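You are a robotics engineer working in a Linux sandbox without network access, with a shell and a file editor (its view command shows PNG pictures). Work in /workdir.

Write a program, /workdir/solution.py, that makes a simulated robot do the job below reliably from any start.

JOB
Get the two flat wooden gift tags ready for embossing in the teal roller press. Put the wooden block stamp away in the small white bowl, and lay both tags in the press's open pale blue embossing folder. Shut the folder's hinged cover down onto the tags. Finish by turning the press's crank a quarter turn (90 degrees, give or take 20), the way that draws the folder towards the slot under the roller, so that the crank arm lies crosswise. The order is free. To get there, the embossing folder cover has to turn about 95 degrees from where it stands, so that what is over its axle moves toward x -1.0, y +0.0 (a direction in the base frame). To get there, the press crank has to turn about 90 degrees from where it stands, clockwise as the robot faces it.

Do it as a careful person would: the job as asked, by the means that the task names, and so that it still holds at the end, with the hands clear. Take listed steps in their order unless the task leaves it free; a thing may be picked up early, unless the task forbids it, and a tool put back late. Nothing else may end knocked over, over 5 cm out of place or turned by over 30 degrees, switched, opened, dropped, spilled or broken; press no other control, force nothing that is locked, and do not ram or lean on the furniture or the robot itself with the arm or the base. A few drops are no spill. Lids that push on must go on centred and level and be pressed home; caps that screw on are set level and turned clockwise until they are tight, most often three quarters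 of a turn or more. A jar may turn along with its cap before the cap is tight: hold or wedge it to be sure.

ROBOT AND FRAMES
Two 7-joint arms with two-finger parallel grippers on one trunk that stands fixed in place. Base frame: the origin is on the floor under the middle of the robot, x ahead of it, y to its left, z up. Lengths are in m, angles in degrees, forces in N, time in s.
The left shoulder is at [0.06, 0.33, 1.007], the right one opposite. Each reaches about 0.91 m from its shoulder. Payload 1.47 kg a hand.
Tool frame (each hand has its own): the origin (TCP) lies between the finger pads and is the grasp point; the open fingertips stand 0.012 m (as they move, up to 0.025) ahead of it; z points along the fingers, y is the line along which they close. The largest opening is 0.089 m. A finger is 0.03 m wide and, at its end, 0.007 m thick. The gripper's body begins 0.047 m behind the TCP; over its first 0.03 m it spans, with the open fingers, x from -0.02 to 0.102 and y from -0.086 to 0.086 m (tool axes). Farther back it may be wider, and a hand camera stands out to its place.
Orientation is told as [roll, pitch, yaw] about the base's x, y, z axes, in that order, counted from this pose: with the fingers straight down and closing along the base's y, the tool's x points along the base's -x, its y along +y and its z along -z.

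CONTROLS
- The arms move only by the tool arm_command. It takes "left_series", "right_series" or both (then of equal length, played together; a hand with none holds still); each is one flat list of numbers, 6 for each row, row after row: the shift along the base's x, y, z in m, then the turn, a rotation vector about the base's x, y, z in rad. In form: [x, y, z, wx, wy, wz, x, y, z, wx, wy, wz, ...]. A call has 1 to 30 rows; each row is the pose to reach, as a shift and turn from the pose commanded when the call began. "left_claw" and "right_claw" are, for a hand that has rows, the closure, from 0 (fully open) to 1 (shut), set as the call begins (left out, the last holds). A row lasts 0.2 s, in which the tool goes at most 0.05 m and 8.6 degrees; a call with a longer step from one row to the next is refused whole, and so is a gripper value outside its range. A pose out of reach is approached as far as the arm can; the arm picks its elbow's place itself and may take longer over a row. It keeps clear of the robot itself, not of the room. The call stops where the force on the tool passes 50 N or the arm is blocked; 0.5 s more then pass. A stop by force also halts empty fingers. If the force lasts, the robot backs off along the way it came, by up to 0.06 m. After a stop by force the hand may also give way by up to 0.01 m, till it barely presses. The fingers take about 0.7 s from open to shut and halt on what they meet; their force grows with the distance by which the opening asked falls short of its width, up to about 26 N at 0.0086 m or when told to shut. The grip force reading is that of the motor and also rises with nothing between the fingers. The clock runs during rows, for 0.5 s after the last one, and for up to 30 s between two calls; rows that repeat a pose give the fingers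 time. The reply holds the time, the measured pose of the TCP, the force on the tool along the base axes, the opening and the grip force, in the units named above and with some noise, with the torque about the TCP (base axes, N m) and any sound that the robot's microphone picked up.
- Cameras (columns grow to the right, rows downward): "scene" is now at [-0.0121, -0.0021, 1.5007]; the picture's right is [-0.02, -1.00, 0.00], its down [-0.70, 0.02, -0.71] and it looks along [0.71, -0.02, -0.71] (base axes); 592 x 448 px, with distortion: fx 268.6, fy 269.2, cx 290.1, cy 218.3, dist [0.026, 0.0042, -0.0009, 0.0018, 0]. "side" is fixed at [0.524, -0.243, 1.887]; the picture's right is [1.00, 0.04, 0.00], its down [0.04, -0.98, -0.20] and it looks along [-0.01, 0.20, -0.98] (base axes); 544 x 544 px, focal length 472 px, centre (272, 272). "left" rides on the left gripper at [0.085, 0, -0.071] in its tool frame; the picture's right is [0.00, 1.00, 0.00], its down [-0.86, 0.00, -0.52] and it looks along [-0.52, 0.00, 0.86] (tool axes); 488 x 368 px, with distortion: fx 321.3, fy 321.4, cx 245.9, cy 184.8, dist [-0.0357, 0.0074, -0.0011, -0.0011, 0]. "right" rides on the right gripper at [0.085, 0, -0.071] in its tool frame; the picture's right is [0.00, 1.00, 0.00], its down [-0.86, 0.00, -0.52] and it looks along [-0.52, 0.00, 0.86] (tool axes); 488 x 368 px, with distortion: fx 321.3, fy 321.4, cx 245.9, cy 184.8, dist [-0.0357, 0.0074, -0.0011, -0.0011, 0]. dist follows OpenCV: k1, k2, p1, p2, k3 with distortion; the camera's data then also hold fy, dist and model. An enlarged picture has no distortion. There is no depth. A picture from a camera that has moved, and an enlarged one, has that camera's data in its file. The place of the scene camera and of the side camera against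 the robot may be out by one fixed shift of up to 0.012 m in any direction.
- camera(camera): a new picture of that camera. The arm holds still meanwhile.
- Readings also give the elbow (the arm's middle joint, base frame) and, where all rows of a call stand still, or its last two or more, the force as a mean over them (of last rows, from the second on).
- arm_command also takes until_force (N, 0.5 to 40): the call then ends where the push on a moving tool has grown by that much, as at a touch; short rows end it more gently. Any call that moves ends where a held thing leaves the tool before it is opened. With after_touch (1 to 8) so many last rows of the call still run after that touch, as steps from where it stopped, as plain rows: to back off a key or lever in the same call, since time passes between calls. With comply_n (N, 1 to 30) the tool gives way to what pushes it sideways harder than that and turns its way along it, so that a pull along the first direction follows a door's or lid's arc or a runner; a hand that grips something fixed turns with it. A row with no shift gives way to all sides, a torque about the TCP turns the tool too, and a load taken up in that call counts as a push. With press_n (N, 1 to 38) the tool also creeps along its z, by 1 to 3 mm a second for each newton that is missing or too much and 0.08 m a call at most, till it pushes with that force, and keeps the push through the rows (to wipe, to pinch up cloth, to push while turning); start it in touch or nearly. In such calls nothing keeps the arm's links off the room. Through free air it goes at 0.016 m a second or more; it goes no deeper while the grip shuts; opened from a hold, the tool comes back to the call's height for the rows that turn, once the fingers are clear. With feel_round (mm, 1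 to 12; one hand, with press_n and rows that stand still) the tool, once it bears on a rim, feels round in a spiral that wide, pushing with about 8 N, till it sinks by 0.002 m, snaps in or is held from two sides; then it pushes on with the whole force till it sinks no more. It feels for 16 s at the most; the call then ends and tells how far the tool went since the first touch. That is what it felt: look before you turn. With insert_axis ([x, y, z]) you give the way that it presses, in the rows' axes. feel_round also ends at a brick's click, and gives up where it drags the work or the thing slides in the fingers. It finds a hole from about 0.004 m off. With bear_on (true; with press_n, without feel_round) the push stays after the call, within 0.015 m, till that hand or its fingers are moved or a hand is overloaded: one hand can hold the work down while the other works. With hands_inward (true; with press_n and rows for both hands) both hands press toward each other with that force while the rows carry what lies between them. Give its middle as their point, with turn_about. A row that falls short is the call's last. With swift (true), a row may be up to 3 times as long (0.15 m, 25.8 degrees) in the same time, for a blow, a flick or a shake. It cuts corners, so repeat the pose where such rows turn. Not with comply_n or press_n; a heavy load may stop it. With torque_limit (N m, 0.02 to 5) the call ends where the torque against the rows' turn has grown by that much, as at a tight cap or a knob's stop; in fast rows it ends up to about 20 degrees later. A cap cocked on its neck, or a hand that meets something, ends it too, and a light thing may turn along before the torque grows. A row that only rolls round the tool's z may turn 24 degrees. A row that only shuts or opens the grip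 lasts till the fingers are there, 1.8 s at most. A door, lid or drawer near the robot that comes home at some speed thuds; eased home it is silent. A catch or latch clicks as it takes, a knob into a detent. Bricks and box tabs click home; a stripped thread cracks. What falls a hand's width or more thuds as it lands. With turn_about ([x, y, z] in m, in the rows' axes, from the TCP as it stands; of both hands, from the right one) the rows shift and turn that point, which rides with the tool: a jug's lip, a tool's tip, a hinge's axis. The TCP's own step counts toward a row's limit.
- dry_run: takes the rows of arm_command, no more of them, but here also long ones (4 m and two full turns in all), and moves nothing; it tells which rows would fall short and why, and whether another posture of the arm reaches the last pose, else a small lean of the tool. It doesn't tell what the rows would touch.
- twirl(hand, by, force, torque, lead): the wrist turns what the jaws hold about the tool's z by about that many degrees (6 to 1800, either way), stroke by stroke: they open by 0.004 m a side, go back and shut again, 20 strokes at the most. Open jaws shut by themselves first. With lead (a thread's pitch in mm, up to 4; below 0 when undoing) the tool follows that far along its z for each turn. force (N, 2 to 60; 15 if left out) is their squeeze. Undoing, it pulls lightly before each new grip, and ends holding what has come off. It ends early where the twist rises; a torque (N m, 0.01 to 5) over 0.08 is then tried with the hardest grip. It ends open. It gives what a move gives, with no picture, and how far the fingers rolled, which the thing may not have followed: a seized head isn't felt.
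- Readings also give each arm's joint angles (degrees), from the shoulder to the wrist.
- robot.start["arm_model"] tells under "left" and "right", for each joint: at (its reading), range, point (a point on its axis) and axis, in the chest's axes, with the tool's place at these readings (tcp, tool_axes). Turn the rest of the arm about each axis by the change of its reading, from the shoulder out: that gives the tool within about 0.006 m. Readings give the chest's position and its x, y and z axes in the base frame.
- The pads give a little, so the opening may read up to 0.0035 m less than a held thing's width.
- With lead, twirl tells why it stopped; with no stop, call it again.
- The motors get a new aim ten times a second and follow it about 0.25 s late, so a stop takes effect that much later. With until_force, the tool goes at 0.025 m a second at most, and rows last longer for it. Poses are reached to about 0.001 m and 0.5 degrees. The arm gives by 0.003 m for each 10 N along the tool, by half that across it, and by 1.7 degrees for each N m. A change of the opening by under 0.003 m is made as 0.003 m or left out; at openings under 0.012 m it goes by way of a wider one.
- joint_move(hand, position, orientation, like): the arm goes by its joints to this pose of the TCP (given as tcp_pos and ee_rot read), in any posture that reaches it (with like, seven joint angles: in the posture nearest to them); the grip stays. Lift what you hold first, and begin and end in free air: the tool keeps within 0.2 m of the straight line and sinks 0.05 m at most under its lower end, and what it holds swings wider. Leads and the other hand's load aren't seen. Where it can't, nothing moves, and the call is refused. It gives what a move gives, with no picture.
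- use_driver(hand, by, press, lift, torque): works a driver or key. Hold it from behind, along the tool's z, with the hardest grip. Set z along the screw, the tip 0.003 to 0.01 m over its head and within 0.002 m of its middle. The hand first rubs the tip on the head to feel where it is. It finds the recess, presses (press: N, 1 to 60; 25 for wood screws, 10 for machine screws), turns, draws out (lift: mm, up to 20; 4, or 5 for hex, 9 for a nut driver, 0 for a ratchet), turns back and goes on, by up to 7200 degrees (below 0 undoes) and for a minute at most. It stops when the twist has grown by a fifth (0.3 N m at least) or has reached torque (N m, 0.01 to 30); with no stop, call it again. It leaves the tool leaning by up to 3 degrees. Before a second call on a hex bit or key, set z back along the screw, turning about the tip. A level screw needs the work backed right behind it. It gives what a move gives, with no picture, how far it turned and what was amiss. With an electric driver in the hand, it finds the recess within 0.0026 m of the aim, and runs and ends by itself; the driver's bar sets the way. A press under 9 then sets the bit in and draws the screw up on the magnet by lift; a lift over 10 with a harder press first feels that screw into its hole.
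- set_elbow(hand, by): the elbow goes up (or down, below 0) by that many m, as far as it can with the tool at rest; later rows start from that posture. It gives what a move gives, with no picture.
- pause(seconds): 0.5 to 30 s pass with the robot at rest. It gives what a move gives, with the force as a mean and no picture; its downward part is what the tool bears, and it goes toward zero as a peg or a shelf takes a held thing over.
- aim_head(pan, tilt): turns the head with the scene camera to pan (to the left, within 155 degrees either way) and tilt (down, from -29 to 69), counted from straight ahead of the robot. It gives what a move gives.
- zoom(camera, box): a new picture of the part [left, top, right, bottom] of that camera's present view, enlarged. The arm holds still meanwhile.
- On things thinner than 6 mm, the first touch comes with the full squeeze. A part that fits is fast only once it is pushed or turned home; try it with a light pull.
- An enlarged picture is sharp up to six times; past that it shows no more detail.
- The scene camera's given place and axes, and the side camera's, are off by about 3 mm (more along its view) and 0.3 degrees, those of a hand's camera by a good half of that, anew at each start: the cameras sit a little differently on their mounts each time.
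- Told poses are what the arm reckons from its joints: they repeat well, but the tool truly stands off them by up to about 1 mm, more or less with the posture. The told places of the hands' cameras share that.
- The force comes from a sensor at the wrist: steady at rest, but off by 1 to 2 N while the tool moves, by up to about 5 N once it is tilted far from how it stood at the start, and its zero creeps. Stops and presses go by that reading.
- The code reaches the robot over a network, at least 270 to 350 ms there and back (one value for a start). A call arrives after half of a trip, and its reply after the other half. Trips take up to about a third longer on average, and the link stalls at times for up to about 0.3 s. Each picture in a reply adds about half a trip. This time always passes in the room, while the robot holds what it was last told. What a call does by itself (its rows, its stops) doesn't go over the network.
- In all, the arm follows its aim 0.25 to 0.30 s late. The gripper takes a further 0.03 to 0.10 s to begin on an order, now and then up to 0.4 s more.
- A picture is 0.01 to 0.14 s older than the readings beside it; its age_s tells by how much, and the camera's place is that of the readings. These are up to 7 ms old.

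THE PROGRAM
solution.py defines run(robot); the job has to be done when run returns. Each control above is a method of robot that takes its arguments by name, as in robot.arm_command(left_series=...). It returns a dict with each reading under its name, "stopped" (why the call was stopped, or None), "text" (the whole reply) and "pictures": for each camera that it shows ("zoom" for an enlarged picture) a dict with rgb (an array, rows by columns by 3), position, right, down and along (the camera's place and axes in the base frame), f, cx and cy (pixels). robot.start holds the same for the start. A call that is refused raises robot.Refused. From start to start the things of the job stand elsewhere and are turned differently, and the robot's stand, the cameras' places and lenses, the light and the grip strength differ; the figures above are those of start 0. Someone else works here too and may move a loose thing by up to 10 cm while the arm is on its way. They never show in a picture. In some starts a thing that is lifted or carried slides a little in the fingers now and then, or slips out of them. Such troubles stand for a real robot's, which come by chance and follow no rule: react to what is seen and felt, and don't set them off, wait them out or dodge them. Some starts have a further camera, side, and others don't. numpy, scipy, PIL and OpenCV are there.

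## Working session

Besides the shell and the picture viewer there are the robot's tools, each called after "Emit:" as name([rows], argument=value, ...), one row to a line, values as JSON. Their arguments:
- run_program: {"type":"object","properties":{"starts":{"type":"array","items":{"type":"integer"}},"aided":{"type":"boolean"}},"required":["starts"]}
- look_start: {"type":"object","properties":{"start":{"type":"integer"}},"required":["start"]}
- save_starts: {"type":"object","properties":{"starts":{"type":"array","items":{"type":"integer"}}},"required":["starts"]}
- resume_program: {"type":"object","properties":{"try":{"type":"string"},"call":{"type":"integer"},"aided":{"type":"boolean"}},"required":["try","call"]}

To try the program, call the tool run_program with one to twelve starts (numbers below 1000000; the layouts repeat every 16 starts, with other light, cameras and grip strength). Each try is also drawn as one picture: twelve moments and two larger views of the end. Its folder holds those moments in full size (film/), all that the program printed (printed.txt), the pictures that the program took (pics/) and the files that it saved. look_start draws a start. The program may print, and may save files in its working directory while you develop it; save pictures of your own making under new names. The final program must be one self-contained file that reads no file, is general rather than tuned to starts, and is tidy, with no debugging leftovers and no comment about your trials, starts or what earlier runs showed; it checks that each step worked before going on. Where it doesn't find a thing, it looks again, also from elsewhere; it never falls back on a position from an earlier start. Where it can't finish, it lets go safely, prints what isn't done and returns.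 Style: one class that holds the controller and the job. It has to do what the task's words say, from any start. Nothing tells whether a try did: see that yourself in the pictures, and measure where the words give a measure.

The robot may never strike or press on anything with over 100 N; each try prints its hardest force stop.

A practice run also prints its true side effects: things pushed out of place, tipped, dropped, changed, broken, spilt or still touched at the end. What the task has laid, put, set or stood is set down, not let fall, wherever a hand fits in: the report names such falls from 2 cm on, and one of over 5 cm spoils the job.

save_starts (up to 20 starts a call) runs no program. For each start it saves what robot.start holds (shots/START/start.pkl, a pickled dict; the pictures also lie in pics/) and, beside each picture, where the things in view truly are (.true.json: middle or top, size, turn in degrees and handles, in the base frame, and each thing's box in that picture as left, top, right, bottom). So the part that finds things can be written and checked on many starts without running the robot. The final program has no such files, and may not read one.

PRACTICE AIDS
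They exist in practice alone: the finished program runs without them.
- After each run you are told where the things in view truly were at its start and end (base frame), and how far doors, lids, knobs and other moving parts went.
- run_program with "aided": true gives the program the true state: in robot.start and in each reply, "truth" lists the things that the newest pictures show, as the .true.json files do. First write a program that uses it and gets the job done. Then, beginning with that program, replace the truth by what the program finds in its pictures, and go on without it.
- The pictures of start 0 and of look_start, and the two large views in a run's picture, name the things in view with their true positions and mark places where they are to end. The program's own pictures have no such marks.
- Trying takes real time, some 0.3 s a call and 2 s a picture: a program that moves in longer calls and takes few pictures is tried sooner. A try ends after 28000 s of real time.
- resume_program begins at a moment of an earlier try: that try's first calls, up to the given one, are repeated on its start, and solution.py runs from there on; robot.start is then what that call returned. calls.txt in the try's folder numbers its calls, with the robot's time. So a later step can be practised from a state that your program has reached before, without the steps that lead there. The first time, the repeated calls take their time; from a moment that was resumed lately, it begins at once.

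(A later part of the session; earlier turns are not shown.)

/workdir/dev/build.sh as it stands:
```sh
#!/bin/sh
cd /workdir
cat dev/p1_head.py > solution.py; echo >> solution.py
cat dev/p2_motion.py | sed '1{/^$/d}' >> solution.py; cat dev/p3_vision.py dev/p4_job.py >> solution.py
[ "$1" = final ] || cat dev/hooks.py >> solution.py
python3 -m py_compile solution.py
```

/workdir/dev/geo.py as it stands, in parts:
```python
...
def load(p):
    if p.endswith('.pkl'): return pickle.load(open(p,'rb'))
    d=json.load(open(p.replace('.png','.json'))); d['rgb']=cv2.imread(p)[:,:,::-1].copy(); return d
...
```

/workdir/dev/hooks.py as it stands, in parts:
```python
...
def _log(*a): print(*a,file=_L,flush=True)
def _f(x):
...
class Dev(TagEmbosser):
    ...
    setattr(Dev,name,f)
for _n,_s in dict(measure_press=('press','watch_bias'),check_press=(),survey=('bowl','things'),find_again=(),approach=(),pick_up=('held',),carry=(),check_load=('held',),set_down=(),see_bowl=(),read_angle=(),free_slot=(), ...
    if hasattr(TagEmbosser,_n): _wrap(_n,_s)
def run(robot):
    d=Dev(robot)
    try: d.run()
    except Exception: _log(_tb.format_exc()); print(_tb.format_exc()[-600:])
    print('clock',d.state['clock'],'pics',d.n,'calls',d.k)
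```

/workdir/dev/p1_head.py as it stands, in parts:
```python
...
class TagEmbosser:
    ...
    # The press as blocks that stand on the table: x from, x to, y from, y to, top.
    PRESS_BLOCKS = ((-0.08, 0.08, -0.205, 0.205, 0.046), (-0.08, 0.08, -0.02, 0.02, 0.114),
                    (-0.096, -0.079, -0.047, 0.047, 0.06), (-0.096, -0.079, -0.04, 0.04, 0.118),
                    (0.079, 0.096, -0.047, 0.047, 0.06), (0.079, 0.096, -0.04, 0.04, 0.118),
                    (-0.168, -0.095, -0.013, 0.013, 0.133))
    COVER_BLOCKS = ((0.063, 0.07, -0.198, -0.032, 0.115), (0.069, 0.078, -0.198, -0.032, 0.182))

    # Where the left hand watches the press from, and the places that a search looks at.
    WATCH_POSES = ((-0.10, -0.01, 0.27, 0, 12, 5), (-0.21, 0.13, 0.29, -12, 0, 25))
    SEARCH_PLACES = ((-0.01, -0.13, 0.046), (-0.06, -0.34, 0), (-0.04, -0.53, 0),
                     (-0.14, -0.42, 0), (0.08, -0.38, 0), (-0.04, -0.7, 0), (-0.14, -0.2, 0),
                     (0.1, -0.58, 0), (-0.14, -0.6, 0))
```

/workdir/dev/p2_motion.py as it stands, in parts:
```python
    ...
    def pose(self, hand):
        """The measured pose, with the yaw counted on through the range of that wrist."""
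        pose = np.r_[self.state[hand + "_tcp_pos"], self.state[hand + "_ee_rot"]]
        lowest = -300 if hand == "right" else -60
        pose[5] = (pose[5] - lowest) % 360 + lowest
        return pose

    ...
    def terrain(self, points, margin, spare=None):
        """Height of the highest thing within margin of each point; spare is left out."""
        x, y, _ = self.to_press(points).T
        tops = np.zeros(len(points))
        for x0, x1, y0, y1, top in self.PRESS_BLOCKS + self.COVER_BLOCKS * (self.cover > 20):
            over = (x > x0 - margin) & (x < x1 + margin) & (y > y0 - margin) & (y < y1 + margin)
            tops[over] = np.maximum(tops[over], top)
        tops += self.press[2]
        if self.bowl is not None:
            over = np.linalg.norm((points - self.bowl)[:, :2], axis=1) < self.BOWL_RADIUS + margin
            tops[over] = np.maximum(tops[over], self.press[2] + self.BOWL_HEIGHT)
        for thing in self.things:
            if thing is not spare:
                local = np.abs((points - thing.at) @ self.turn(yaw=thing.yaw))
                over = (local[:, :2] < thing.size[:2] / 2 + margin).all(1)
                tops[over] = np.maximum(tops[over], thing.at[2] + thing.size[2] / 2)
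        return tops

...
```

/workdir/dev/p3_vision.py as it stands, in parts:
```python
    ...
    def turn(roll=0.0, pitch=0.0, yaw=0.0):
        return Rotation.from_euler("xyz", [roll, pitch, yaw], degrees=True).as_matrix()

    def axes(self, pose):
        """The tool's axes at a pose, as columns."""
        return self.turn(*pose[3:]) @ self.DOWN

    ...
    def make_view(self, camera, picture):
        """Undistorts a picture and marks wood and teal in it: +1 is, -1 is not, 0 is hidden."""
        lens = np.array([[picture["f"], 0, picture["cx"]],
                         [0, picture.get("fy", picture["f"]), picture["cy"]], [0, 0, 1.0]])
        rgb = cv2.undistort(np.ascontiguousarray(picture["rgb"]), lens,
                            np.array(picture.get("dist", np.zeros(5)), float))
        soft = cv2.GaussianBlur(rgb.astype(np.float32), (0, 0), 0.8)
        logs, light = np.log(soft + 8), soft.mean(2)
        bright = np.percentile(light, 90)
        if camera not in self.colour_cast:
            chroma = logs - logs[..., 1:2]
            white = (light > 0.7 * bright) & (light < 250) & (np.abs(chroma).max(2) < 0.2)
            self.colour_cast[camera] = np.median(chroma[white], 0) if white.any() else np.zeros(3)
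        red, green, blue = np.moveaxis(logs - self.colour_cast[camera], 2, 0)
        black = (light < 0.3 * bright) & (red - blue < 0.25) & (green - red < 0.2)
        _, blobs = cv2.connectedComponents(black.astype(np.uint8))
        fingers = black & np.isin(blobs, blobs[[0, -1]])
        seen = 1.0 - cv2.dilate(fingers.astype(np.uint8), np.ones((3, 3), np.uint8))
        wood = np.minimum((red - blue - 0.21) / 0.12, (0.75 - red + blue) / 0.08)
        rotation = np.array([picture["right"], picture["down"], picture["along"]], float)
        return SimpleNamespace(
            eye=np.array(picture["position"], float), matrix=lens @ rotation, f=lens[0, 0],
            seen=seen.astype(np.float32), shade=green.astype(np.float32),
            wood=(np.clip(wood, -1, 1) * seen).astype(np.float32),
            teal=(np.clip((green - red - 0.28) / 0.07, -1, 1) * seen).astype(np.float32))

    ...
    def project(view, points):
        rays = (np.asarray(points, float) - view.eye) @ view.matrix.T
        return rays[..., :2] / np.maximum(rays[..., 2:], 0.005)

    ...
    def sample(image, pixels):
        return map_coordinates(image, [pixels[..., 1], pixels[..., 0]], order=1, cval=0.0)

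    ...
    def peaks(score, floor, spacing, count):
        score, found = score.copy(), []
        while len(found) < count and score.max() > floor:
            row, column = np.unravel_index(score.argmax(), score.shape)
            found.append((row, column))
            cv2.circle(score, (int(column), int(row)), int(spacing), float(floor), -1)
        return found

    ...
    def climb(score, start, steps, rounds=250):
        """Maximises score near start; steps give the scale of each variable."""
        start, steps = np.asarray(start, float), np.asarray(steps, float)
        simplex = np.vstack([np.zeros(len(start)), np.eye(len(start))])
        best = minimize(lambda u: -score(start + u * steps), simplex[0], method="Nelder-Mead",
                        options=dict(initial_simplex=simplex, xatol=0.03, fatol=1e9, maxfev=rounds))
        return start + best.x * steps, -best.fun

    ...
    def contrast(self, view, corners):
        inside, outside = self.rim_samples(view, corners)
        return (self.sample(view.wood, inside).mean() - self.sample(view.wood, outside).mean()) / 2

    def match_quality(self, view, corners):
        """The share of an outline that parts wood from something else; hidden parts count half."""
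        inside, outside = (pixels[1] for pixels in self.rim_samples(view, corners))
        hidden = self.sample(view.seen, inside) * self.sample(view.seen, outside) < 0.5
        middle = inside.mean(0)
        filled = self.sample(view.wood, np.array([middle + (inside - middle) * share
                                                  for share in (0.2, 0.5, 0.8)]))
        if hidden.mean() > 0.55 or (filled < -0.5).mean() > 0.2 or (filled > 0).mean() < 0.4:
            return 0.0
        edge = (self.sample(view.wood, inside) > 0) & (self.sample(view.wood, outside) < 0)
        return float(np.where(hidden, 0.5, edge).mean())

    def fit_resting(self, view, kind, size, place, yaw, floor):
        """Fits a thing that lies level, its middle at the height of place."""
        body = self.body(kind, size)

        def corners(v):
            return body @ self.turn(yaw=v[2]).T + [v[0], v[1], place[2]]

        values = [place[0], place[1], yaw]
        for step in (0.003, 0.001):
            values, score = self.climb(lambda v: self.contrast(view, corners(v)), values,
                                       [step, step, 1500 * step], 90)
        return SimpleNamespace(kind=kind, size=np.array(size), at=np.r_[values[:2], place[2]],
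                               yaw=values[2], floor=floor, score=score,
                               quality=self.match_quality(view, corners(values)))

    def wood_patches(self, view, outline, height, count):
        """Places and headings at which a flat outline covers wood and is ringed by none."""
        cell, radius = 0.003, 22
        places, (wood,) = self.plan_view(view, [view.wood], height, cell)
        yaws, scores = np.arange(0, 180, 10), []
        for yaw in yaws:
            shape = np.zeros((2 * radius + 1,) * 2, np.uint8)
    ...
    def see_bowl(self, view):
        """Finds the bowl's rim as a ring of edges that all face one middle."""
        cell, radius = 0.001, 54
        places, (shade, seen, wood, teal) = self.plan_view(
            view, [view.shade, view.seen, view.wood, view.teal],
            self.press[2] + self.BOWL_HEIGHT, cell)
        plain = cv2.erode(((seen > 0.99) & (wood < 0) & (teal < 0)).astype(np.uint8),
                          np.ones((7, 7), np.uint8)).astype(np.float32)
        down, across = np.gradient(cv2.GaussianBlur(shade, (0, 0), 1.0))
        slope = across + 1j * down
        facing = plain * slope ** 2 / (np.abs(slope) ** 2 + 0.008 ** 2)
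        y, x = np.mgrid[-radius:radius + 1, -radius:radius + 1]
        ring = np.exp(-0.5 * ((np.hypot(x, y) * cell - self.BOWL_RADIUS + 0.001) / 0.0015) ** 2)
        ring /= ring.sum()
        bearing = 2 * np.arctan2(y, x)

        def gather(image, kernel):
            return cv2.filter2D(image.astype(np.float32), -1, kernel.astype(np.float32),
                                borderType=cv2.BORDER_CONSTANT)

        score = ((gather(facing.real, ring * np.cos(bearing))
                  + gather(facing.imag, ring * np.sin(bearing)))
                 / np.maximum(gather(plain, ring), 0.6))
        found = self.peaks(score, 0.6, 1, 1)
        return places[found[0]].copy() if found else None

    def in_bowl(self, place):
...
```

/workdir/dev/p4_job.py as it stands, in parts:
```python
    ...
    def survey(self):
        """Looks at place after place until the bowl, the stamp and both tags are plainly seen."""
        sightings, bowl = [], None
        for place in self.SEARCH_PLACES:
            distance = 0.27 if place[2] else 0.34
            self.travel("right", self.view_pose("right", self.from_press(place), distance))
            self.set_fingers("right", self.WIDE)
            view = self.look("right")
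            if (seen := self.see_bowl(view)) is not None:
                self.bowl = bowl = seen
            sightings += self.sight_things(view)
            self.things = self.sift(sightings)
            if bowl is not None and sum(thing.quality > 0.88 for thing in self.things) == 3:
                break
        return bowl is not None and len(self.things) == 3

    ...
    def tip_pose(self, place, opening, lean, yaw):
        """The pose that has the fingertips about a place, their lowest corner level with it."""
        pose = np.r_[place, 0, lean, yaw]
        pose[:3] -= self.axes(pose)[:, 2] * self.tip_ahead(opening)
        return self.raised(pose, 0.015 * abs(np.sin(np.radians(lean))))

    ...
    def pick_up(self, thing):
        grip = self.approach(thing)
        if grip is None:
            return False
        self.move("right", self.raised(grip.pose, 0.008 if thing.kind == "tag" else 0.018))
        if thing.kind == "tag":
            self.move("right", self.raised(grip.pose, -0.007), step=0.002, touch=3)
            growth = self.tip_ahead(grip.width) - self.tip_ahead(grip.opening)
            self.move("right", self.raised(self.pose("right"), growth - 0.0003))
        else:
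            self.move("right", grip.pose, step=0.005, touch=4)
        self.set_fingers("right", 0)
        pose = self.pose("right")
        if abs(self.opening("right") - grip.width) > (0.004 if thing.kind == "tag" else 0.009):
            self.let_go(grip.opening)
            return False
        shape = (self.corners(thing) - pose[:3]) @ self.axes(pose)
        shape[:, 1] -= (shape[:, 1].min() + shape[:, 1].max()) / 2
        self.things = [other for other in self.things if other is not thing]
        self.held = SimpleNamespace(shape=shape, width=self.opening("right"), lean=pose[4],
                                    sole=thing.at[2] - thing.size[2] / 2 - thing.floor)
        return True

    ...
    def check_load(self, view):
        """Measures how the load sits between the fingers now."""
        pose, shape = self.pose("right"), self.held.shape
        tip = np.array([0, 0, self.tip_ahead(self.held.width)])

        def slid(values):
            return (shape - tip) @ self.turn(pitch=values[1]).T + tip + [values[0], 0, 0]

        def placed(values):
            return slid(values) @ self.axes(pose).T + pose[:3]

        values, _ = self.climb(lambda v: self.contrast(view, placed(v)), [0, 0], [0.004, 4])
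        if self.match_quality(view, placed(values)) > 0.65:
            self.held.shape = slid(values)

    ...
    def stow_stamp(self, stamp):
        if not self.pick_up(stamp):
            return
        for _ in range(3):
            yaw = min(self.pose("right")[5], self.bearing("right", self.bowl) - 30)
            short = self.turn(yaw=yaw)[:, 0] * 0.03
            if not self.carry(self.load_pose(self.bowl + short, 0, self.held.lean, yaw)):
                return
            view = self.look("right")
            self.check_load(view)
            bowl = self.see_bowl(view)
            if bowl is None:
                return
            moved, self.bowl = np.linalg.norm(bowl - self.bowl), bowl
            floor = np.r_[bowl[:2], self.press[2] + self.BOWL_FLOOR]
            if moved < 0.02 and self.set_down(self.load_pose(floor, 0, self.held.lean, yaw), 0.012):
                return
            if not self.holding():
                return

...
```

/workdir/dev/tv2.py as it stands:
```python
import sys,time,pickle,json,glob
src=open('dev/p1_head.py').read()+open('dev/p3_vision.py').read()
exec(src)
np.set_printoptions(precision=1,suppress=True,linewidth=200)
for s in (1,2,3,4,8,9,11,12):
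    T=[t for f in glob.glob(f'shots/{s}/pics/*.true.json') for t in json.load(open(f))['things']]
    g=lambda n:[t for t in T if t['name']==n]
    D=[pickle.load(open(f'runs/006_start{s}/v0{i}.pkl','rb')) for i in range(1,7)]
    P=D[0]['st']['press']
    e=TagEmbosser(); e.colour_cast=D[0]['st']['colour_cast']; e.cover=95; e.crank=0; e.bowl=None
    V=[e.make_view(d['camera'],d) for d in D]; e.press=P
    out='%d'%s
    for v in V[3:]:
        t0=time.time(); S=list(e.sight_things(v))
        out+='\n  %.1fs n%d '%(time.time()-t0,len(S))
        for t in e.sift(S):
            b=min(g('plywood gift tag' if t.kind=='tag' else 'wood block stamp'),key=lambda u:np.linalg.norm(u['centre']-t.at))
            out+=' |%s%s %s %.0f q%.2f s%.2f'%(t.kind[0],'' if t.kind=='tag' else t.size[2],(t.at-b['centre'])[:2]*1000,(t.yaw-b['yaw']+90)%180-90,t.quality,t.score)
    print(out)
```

```bash
cd /workdir; grep -B12 -A3 -E "^carry.*False" runs/007_start3/log.txt | cut -c1-330; tail -42 runs/007_start3/log.txt | head -22 | cut -c1-250; wc -l dev/p?_*.py
```

```text
  #91 pic 33 right wood[0.553, -0.37, 0.779] y-91.0 t3 bead[0.552, -0.365, 0.776] y-154.0 t0 plyw[0.68, -0.09, 0.761] y0.0 t0 plyw[0.651, 0.107, 0.807] y0.0 t0 cover=95.1 crank=0.0
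find_again [<tag [ 0.6803 -0.0902  0.7612] y0 q1.00 h0.003>] -> 0.0003 cpu0.0
approach [<tag [ 0.6803 -0.0902  0.7612] y0 q1.00 h0.003>] -> {'pose': '[0.6803, -0.0902, 0.7781, 0.0, 0.0, -179.6747]', 'opening': '0.0720', 'width': '0.0560'} cpu0.1
    #92 172.0 r n1 [0.6802, -0.0898, 0.7874] [0.0, -0.1, -180.0] F [-0.3, -0.1, 0.6] op 0.072 J [28, 51, -11, 72, 10, 58, 15] 
    #93 174.3 r n9 [0.6805, -0.0895, 0.7777] [0.0, -0.1, -179.5] F [-0.3, 0.0, 1.3] op 0.072 J [28, 52, -11, 72, 10, 57, 15] STOP
    #94 175.4 r n1 [0.6807, -0.0907, 0.7811] [0.0, -0.1, -179.5] F [-0.2, -0.2, 0.1] op 0.072 J [28, 51, -11, 72, 10, 57, 15] 
    #95 177.3 r n3 [0.6805, -0.0906, 0.7818] [-0.1, 0.3, -179.5] F [-0.6, -0.3, 2.4] op 0.056 J [28, 51, -11, 72, 10, 56, 15] 
pick_up [<tag [ 0.6803 -0.0902  0.7612] y0 q1.00 h0.003>] -> True held=<held c[-0.0003  0.      0.0206] w0.0560> cpu0.1
free_slot [] -> [-0.008, -0.164, 0.046] cpu0.0
plan_laying [[-0.008, -0.164, 0.046]] -> [0.6499, 0.036, 0.8281, 0.0, 0.0, 0.1407] cpu0.0
    #96 179.0 r n3 [0.6803, -0.0901, 0.7952] [0.0, 0.3, -179.5] F [-0.5, 0.8, -0.6] op 0.056 J [28, 50, -11, 72, 10, 58, 15] 
    #97 183.7 r n22 [0.6671, -0.0844, 0.7955] [0.0, 0.3, -74.1] F [-0.4, -0.3, 0.0] op 0.0 J [15, 47, 8, 76, -7, 56, -80] STOP stopped in row 19 (right hand): the held thing left the tool; the commanded pose is now the measured one
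carry [[0.6499, 0.036, 0.8281, 0.0, 0.0, 0.1407]] -> False cpu0.3
  #98 pic 34 left wood[0.553, -0.37, 0.779] y-91.0 t3 bead[0.552, -0.365, 0.776] y-154.0 t0 plyw[0.669, -0.086, 0.761] y94.0 t0 plyw[0.651, 0.107, 0.807] y0.0 t0 cover=95.1 crank=0.0
fit_press [[view], [0.6576, 0.1987, 0.7597, -0.1833]] -> [[0.6578, 0.1988, 0.7597, -0.1393], 0.6507] cpu0.0
check_press [] -> None cpu0.0
read_angle [view, cover] -> None cpu0.0
    #147 275.8 r n15 [0.6957, 0.0444, 1.0025] [27.8, -0.1, -90.0] F [-0.1, -0.3, 0.2] op 0.0887 J [25, 38, 15, 66, -30, 55, -42] 
    #148 278.7 r n3 [0.6955, 0.0453, 1.0021] [28.1, -0.1, -90.0] F [-0.5, -0.1, 0.0] op 0.0256 J [25, 38, 14, 66, -30, 55, -41] 
    #149 282.0 r n12 [0.724, 0.0445, 0.9502] [28.0, 0.3, -90.0] F [-0.4, -0.6, 0.5] op 0.0256 J [24, 45, 13, 62, -31, 51, -42] 
    #150 289.1 r n22 [0.5961, 0.0451, 0.8761] [52.7, 0.0, -89.6] F [-0.3, -0.9, 0.0] op 0.0256 J [46, 27, -7, 108, -89, 28, 28] 
    #151 291.9 r n7 [0.5763, 0.0446, 0.8326] [60.0, 0.1, -89.9] F [-0.1, -0.9, -0.2] op 0.0256 J [51, 31, -8, 111, -106, 36, 49] 
    #152 294.2 r n7 [0.5455, 0.0447, 0.8371] [59.9, 0.1, -89.9] F [0.1, -0.9, 0.1] op 0.0256 J [53, 27, -7, 116, -105, 38, 50] 
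    #153 295.9 r n4 [0.5465, 0.0445, 0.9777] [59.8, 0.1, -89.9] F [-0.5, -0.9, -0.2] op 0.0256 J [51, 10, -5, 118, -87, 37, 25] 
    #154 297.4 r n3 [0.5468, 0.0443, 1.0599] [59.9, 0.1, -89.9] F [-0.1, -0.7, 0.3] op 0.0256 J [51, 4, -4, 115, -76, 40, 10] 
    #155 301.1 r n0 [0.3798, -0.38, 1.1301] [0.0, 0.2, -45.1] F [-0.3, -0.5, 0.4] op 0.0256 J [42, -36, -33, 115, -18, 96, -122] 
reset_arm [right] -> None cpu0.0
  #156 pic 54 left wood[0.553, -0.37, 0.779] y-91.0 t3 bead[0.552, -0.365, 0.776] y-154.0 t0 plyw[0.65, 0.037, 0.807] y-180.0 t0 plyw[0.651, 0.107, 0.808] y0.0 t0 cover=3.4 crank=0.0
fit_press [[view], [0.6576, 0.1987, 0.7597, -0.1833]] -> [[0.6577, 0.1984, 0.7597, -0.225], 0.6491] cpu0.0
check_press [] -> None cpu0.0
  #157 pic 55 left wood[0.553, -0.37, 0.779] y-91.0 t3 bead[0.552, -0.365, 0.776] y-154.0 t0 plyw[0.65, 0.037, 0.807] y-180.0 t0 plyw[0.651, 0.107, 0.808] y0.0 t0 cover=3.4 crank=0.0
read_angle [view, cover] -> 4.0000 cpu0.0
Traceback (most recent call last):
  File "solution.py", line 970, in run
    try: d.run()
         ~~~~~^^
  File "solution.py", line 914, in run
    steps[0][1]()
```

```bash
cd /workdir; python3 - <<'EOF'
def sub(f,*pairs):
    s=open(f).read()
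    for a,b in pairs:
        assert s.count(a)==1,(f,a,s.count(a))
        s=s.replace(a,b)
    open(f,'w').write(s)
open('dev/sub.py','w').write('''def sub(f,*pairs):
    s=open(f).read()
    for a,b in pairs:
        assert s.count(a)==1,(f,a,s.count(a))
        s=s.replace(a,b)
    open(f,'w').write(s)
''')
sub('dev/p2_motion.py',("        for x0, x1, y0, y1, top in self.PRESS_BLOCKS + self.COVER_BLOCKS * (self.cover > 20):",
"        for x0, x1, y0, y1, top in self.PRESS_BLOCKS + (self.COVER_BLOCKS if self.cover > 20 else ()):"))
sub('dev/p3_vision.py',
("(red - blue - 0.21) / 0.12","(red - blue - 0.18) / 0.15"),
('''        edge = (self.sample(view.wood, inside) > 0) & (self.sample(view.wood, outside) < 0)
''','''        wood_in, wood_out = self.sample(view.wood, inside), self.sample(view.wood, outside)
        brighter = self.sample(view.shade, inside) - self.sample(view.shade, outside)
        edge = (wood_in > -0.3) & ((wood_in - wood_out > 0.8) | ((wood_out > 0) & (brighter > 0.15)))
'''),
("(filled > 0).mean() < 0.4","(filled > 0).mean() < 0.35"),
('''    def fit_resting(self, view, kind, size, place, yaw, floor):
        """Fits a thing that lies level, its middle at the height of place."""
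        body = self.body(kind, size)

        def corners(v):
            return body @ self.turn(yaw=v[2]).T + [v[0], v[1], place[2]]

        values = [place[0], place[1], yaw]
        for step in (0.003, 0.001):
            values, score = self.climb(lambda v: self.contrast(view, corners(v)), values,
                                       [step, step, 1500 * step], 90)
        return SimpleNamespace(kind=kind, size=np.array(size), at=np.r_[values[:2], place[2]],
                               yaw=values[2], floor=floor, score=score,
                               quality=self.match_quality(view, corners(values)))
''','''    def fit_resting(self, view, kind, size, place, yaw, floor):
        """Fits a thing that lies level, its middle within a few millimetres of place's height."""
        body = self.body(kind, size)
        sight = (place - view.eye) / (place - view.eye)[2]

        def middle(v):
            return np.array([v[0], v[1], place[2]]) + sight * np.clip(v[3], -0.004, 0.004)

        def corners(v):
            return body @ self.turn(yaw=v[2]).T + middle(v)

        def match(v):
            return self.contrast(view, corners(v)) - 1500 * v[3] ** 2

        values = [place[0], place[1], yaw, 0]
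        for step in (0.003, 0.001):
            values, score = self.climb(match, values, [step, step, 1500 * step, 0.001], 120)
        return SimpleNamespace(kind=kind, size=np.array(size), at=np.r_[middle(values)[:2], place[2]],
                               yaw=values[2], floor=floor, score=score,
                               quality=self.match_quality(view, corners(values)))
'''),
('''        """Finds the bowl's rim as a ring of edges that all face one middle."""''','''        """Finds the bowl's rim as a ring of edges that face one middle; gives that and a score."""'''),
('''        found = self.peaks(score, 0.6, 1, 1)
        return places[found[0]].copy() if found else None
''','''        score -= 0.3 * np.linalg.norm((places - view.eye)[..., :2], axis=2) ** 2
        best = np.unravel_index(score.argmax(), score.shape)
        return places[best].copy(), score[best]
'''))
sub('dev/p4_job.py',
("        sightings, bowl = [], None\n","        sightings, bowl_score = [], 0.0\n"),
('''            if (seen := self.see_bowl(view)) is not None:
                self.bowl = bowl = seen
''','''            bowl, score = self.see_bowl(view)
            if score > max(bowl_score, 0.58):
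                self.bowl, bowl_score = bowl, score
'''),
("            if bowl is not None and sum(thing.quality > 0.88 for","            if bowl_score > 0.65 and sum(thing.quality > 0.87 for"),
("        return bowl is not None and len(self.things) == 3","        return bowl_score > 0 and len(self.things) == 3"),
('''            bowl = self.see_bowl(view)
            if bowl is None:
''','''            bowl, score = self.see_bowl(view)
            if score < 0.5:
'''),
('''        values, _ = self.climb(lambda v: self.contrast(view, placed(v)), [0, 0], [0.004, 4])
        if self.match_quality(view, placed(values)) > 0.65:
''','''        values, score = self.climb(lambda v: self.contrast(view, placed(v)), [0, 0], [0.004, 4])
        if (score > self.contrast(view, placed([0, 0])) + 0.06
                and self.match_quality(view, placed(values)) > 0.65):
'''),
('''        shape = (self.corners(thing) - pose[:3]) @ self.axes(pose)
''','''        if thing.kind == "tag":
            felt = pose[2] - self.tip_pose([0, 0, thing.floor], grip.width, pose[4], 0)[2]
            self.press[2] += felt
            thing.at[2] += felt
            thing.floor += felt
        shape = (self.corners(thing) - pose[:3]) @ self.axes(pose)
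'''))
sub('dev/hooks.py',("see_bowl=(),",""),("fit_press=()","fill_folder=('press',)"),
("def run(robot):\n    d=Dev","""def _sb(self,view):
    r=TagEmbosser.see_bowl(self,view)
    if r[1]>.4: _log('see_bowl',_f(r[0]),'%.2f'%r[1])
    return r
Dev.see_bowl=_sb
def run(robot):
    d=Dev"""))
EOF
dev/build.sh; python3 dev/tv2.py; python3 dev/mont.py 4 488 runs/007_start3/v{01,02,53,54,55,23,34,35}.pkl
```

```text
1
  0.7s n26  |t [-0.2  0.2] -0 q1.00 s0.81 |t [0.4 0.1] 0 q1.00 s0.74
  0.5s n19  |s0.019 [-1.6 -0.1] -0 q1.00 s0.87 |t [ 0.7 -1.2] 0 q1.00 s0.74
  0.6s n26  |s0.019 [ -86.6 -355.4] -7 q0.70 s0.43
2
  0.7s n26  |t [-1.3 -1.8] 0 q1.00 s0.79 |t [-1.2 -2.1] -0 q1.00 s0.74
  0.6s n25  |s0.019 [-2.5 -2.4] -0 q1.00 s0.86 |t [-0.7 -3.1] 0 q0.98 s0.79 |t [-0.2 -3.8] -0 q0.92 s0.62
  0.6s n26  |t [-0.7 -1.7] -0 q1.00 s0.77 |t [ 108.1 -250.1] 8 q0.72 s0.62
3
  0.6s n26  |t [ 0.3 -0.3] 0 q1.00 s0.75 |t [ 0.6 -0.5] 0 q1.00 s0.71
  0.6s n23  |s0.019 [-4.7  0.6] -0 q0.99 s0.79 |t [-0.7 -0.9] -0 q1.00 s0.74 |t [-0.3 -0.3] 0 q0.73 s0.37
  0.6s n26  |t [ 135.7 -279.1] -73 q0.76 s0.49
4
  0.7s n26  |t [-0.3 -1.1] -0 q1.00 s0.73 |t [ 114.6 -281.7] 24 q0.74 s0.62
  0.6s n21  |s0.019 [-2.  -0.3] 0 q1.00 s0.87 |t [ 0.7 -0.7] -0 q1.00 s0.76
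  0.6s n26  |t [ 111.9 -279.2] 25 q0.75 s0.53
8
  0.7s n26  |t [-3.1 -2.3] -0 q1.00 s0.72 |t [-2.9 -2.4] 1 q0.91 s0.66
  0.3s n10  |s0.019 [-4.1 -2.6] -0 q1.00 s0.87 |t [-2.1 -4. ] -0 q0.77 s0.41
  0.6s n26 
9
  0.6s n26  |t [-1.1  1.6] -0 q1.00 s0.80 |t [-1.   2.4] 1 q1.00 s0.74
  0.4s n15  |s0.019 [-3.9  1.1] 0 q1.00 s0.86 |t [6.4 8. ] 0 q0.71 s0.50
  0.3s n10  |t [ 236.5 -134.2] 32 q0.68 s0.55
11
  0.7s n26  |t [1.4 0. ] 0 q0.99 s0.78 |t [0.9 0.2] 0 q1.00 s0.74
  0.6s n21  |s0.019 [-0.4  1. ] -0 q1.00 s0.85 |t [2.1 1.2] 0 q1.00 s0.71 |t [1.4 1.9] 1 q0.78 s0.43
  0.5s n23 
12
  0.6s n26  |t [ 0.1 -1.1] 0 q1.00 s0.74 |t [-0.1 -1.6] -0 q1.00 s0.69
  0.5s n19  |s0.019 [-0.6 -0.9] -1 q1.00 s0.84 |t [ 0.4 -1.8] -1 q1.00 s0.71
  0.4s n15  |t [ 120.6 -264.7] 67 q0.71 s0.61
```

View /workdir/pics/v.png

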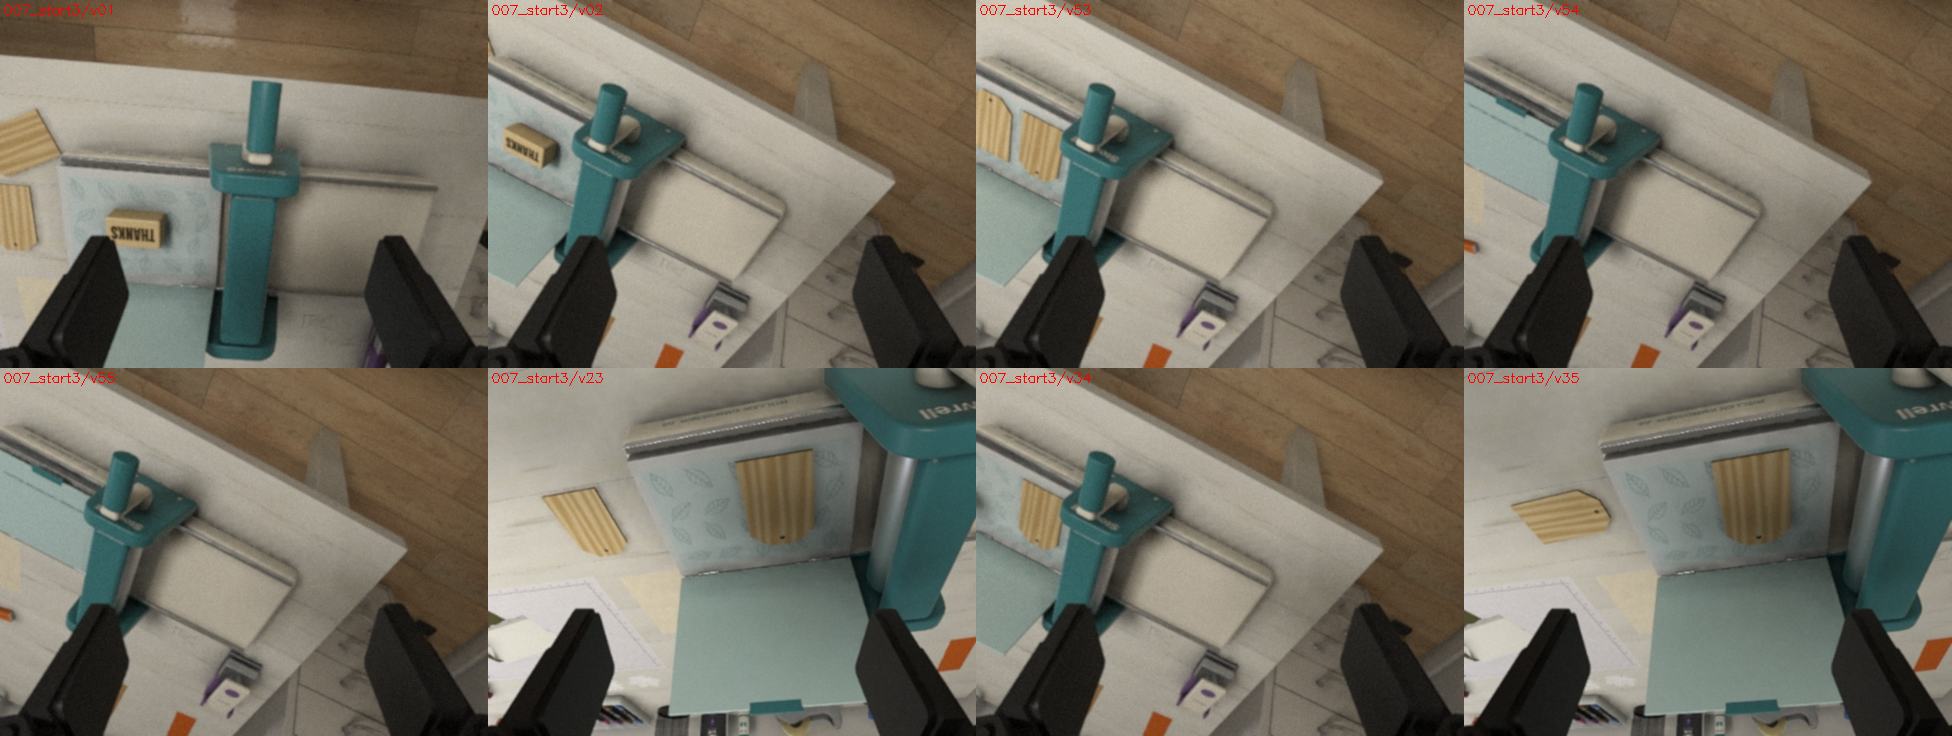

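```bash
cd /workdir; cat > /tmp/w.py <<'EOF'
import pickle
exec(open('dev/p1_head.py').read()+open('dev/p3_vision.py').read())
d=pickle.load(open('runs/007_start3/v02.pkl','rb'))
e=TagEmbosser(); e.colour_cast={}; v=e.make_view('left',d)
dist=cv2.distanceTransform(np.pad((v.seen>0).astype(np.uint8),1),cv2.DIST_L2,3)[1:-1,1:-1]
K=np.array([[321,0,246],[0,321,185],[0,0,1]]); C=np.array([[0,1,0],[-.86,0,-.52],[-.52,0,.86]])
pts=np.array([[.076,-.133,.18],[.076,-.097,.18],[-.068,-.133,.056],[-.167,0,.121],[-.145,-.05,.071],[.09,.04,.11],[.09,-.04,.11],[-.09,.046,0],[0,0,.11],[.04,-.17,.046]])
res=[]
for x,y,z,r,p,w in product((-.22,-.18,-.14),(.08,.12),(.3,),range(-36,1,6),range(-24,13,6),(15,25)):
    A=e.axes([0,0,0,r,p,w]); eye=np.array([x,y,z])+A@e.LENS
    vv=SimpleNamespace(eye=eye,matrix=K@C@A.T); res.append((round(float(e.sample(dist,e.project(vv,pts)).min())),x,y,z,r,p,w))
for r in sorted(res)[::-1][:10]: print(r)
EOF
python3 /tmp/w.py
```

```text
(50, -0.22, 0.08, 0.3, -36, -18, 15)
(48, -0.22, 0.08, 0.3, -36, -12, 25)
(44, -0.22, 0.08, 0.3, -36, -12, 15)
(41, -0.18, 0.12, 0.3, -36, 0, 25)
(39, -0.22, 0.12, 0.3, -36, -6, 25)
(39, -0.22, 0.12, 0.3, -36, -12, 15)
(38, -0.22, 0.08, 0.3, -30, -18, 15)
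(37, -0.18, 0.08, 0.3, -36, -6, 25)
(37, -0.18, 0.08, 0.3, -36, -12, 15)
(37, -0.22, 0.12, 0.3, -30, -18, 15)
```

```bash
cd /workdir; sed -i 's/(-0.21, 0.13, 0.29, -12, 0, 25)/(-0.2, 0.1, 0.3, -34, -8, 20)/' dev/p1_head.py; dev/build.sh; cat > dev/brief.py <<'EOF'
"""Short digest of dev logs: python3 dev/brief.py runs/008*"""
import sys,re
for d in sys.argv[1:]:
    L=open(d+'/log.txt').read().split('\n'); out=[]; n=0
    for l in L:
        if ' pic ' in l[:14]: n=l.split()[2]
        if 'left the tool' in l: out.append('SLIP@%s'%l.split()[0])
        elif 'stopped' in l and 'force on the tool changed' not in l: out.append('STOP(%s %s)'%(l.split()[0],l.split('stopped')[1][:70]))
        elif 'short' in l or 'REFUSED' in l or 'Traceback' in l or 'sound' in l or 'hear' in l: out.append('!'+l.split()[0]+l[-90:])
        m=re.match(r'(\w+) \[.*?\] -> (\S+)',l)
        if not m: continue
        k,r=m.groups()
        if k=='survey': out.append('S%s:%s%s'%(n,''.join(t[0]+q[1:] for t,q in re.findall(r'<(\w+) .*?q(\S+)',l)),'' if r=='True' else 'FAIL'))
        if k=='find_again' and (r=='None' or float(r)>.005): out.append('fa%s=%s'%(n,r))
        if k=='pick_up': out.append('pick%s%s'%(l[10].upper(),'' if r=='True' else 'FAIL'))
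        if k in('carry','set_down') and r!='True': out.append(k+'FAIL')
        if k=='read_angle': out.append(l.split()[2][:2]+r[:4])
        if k in('drag','reset_arm','slide'): out.append(k[:5])
    print(d[5:],' '.join(out))
EOF
```

```text
(no output)
```

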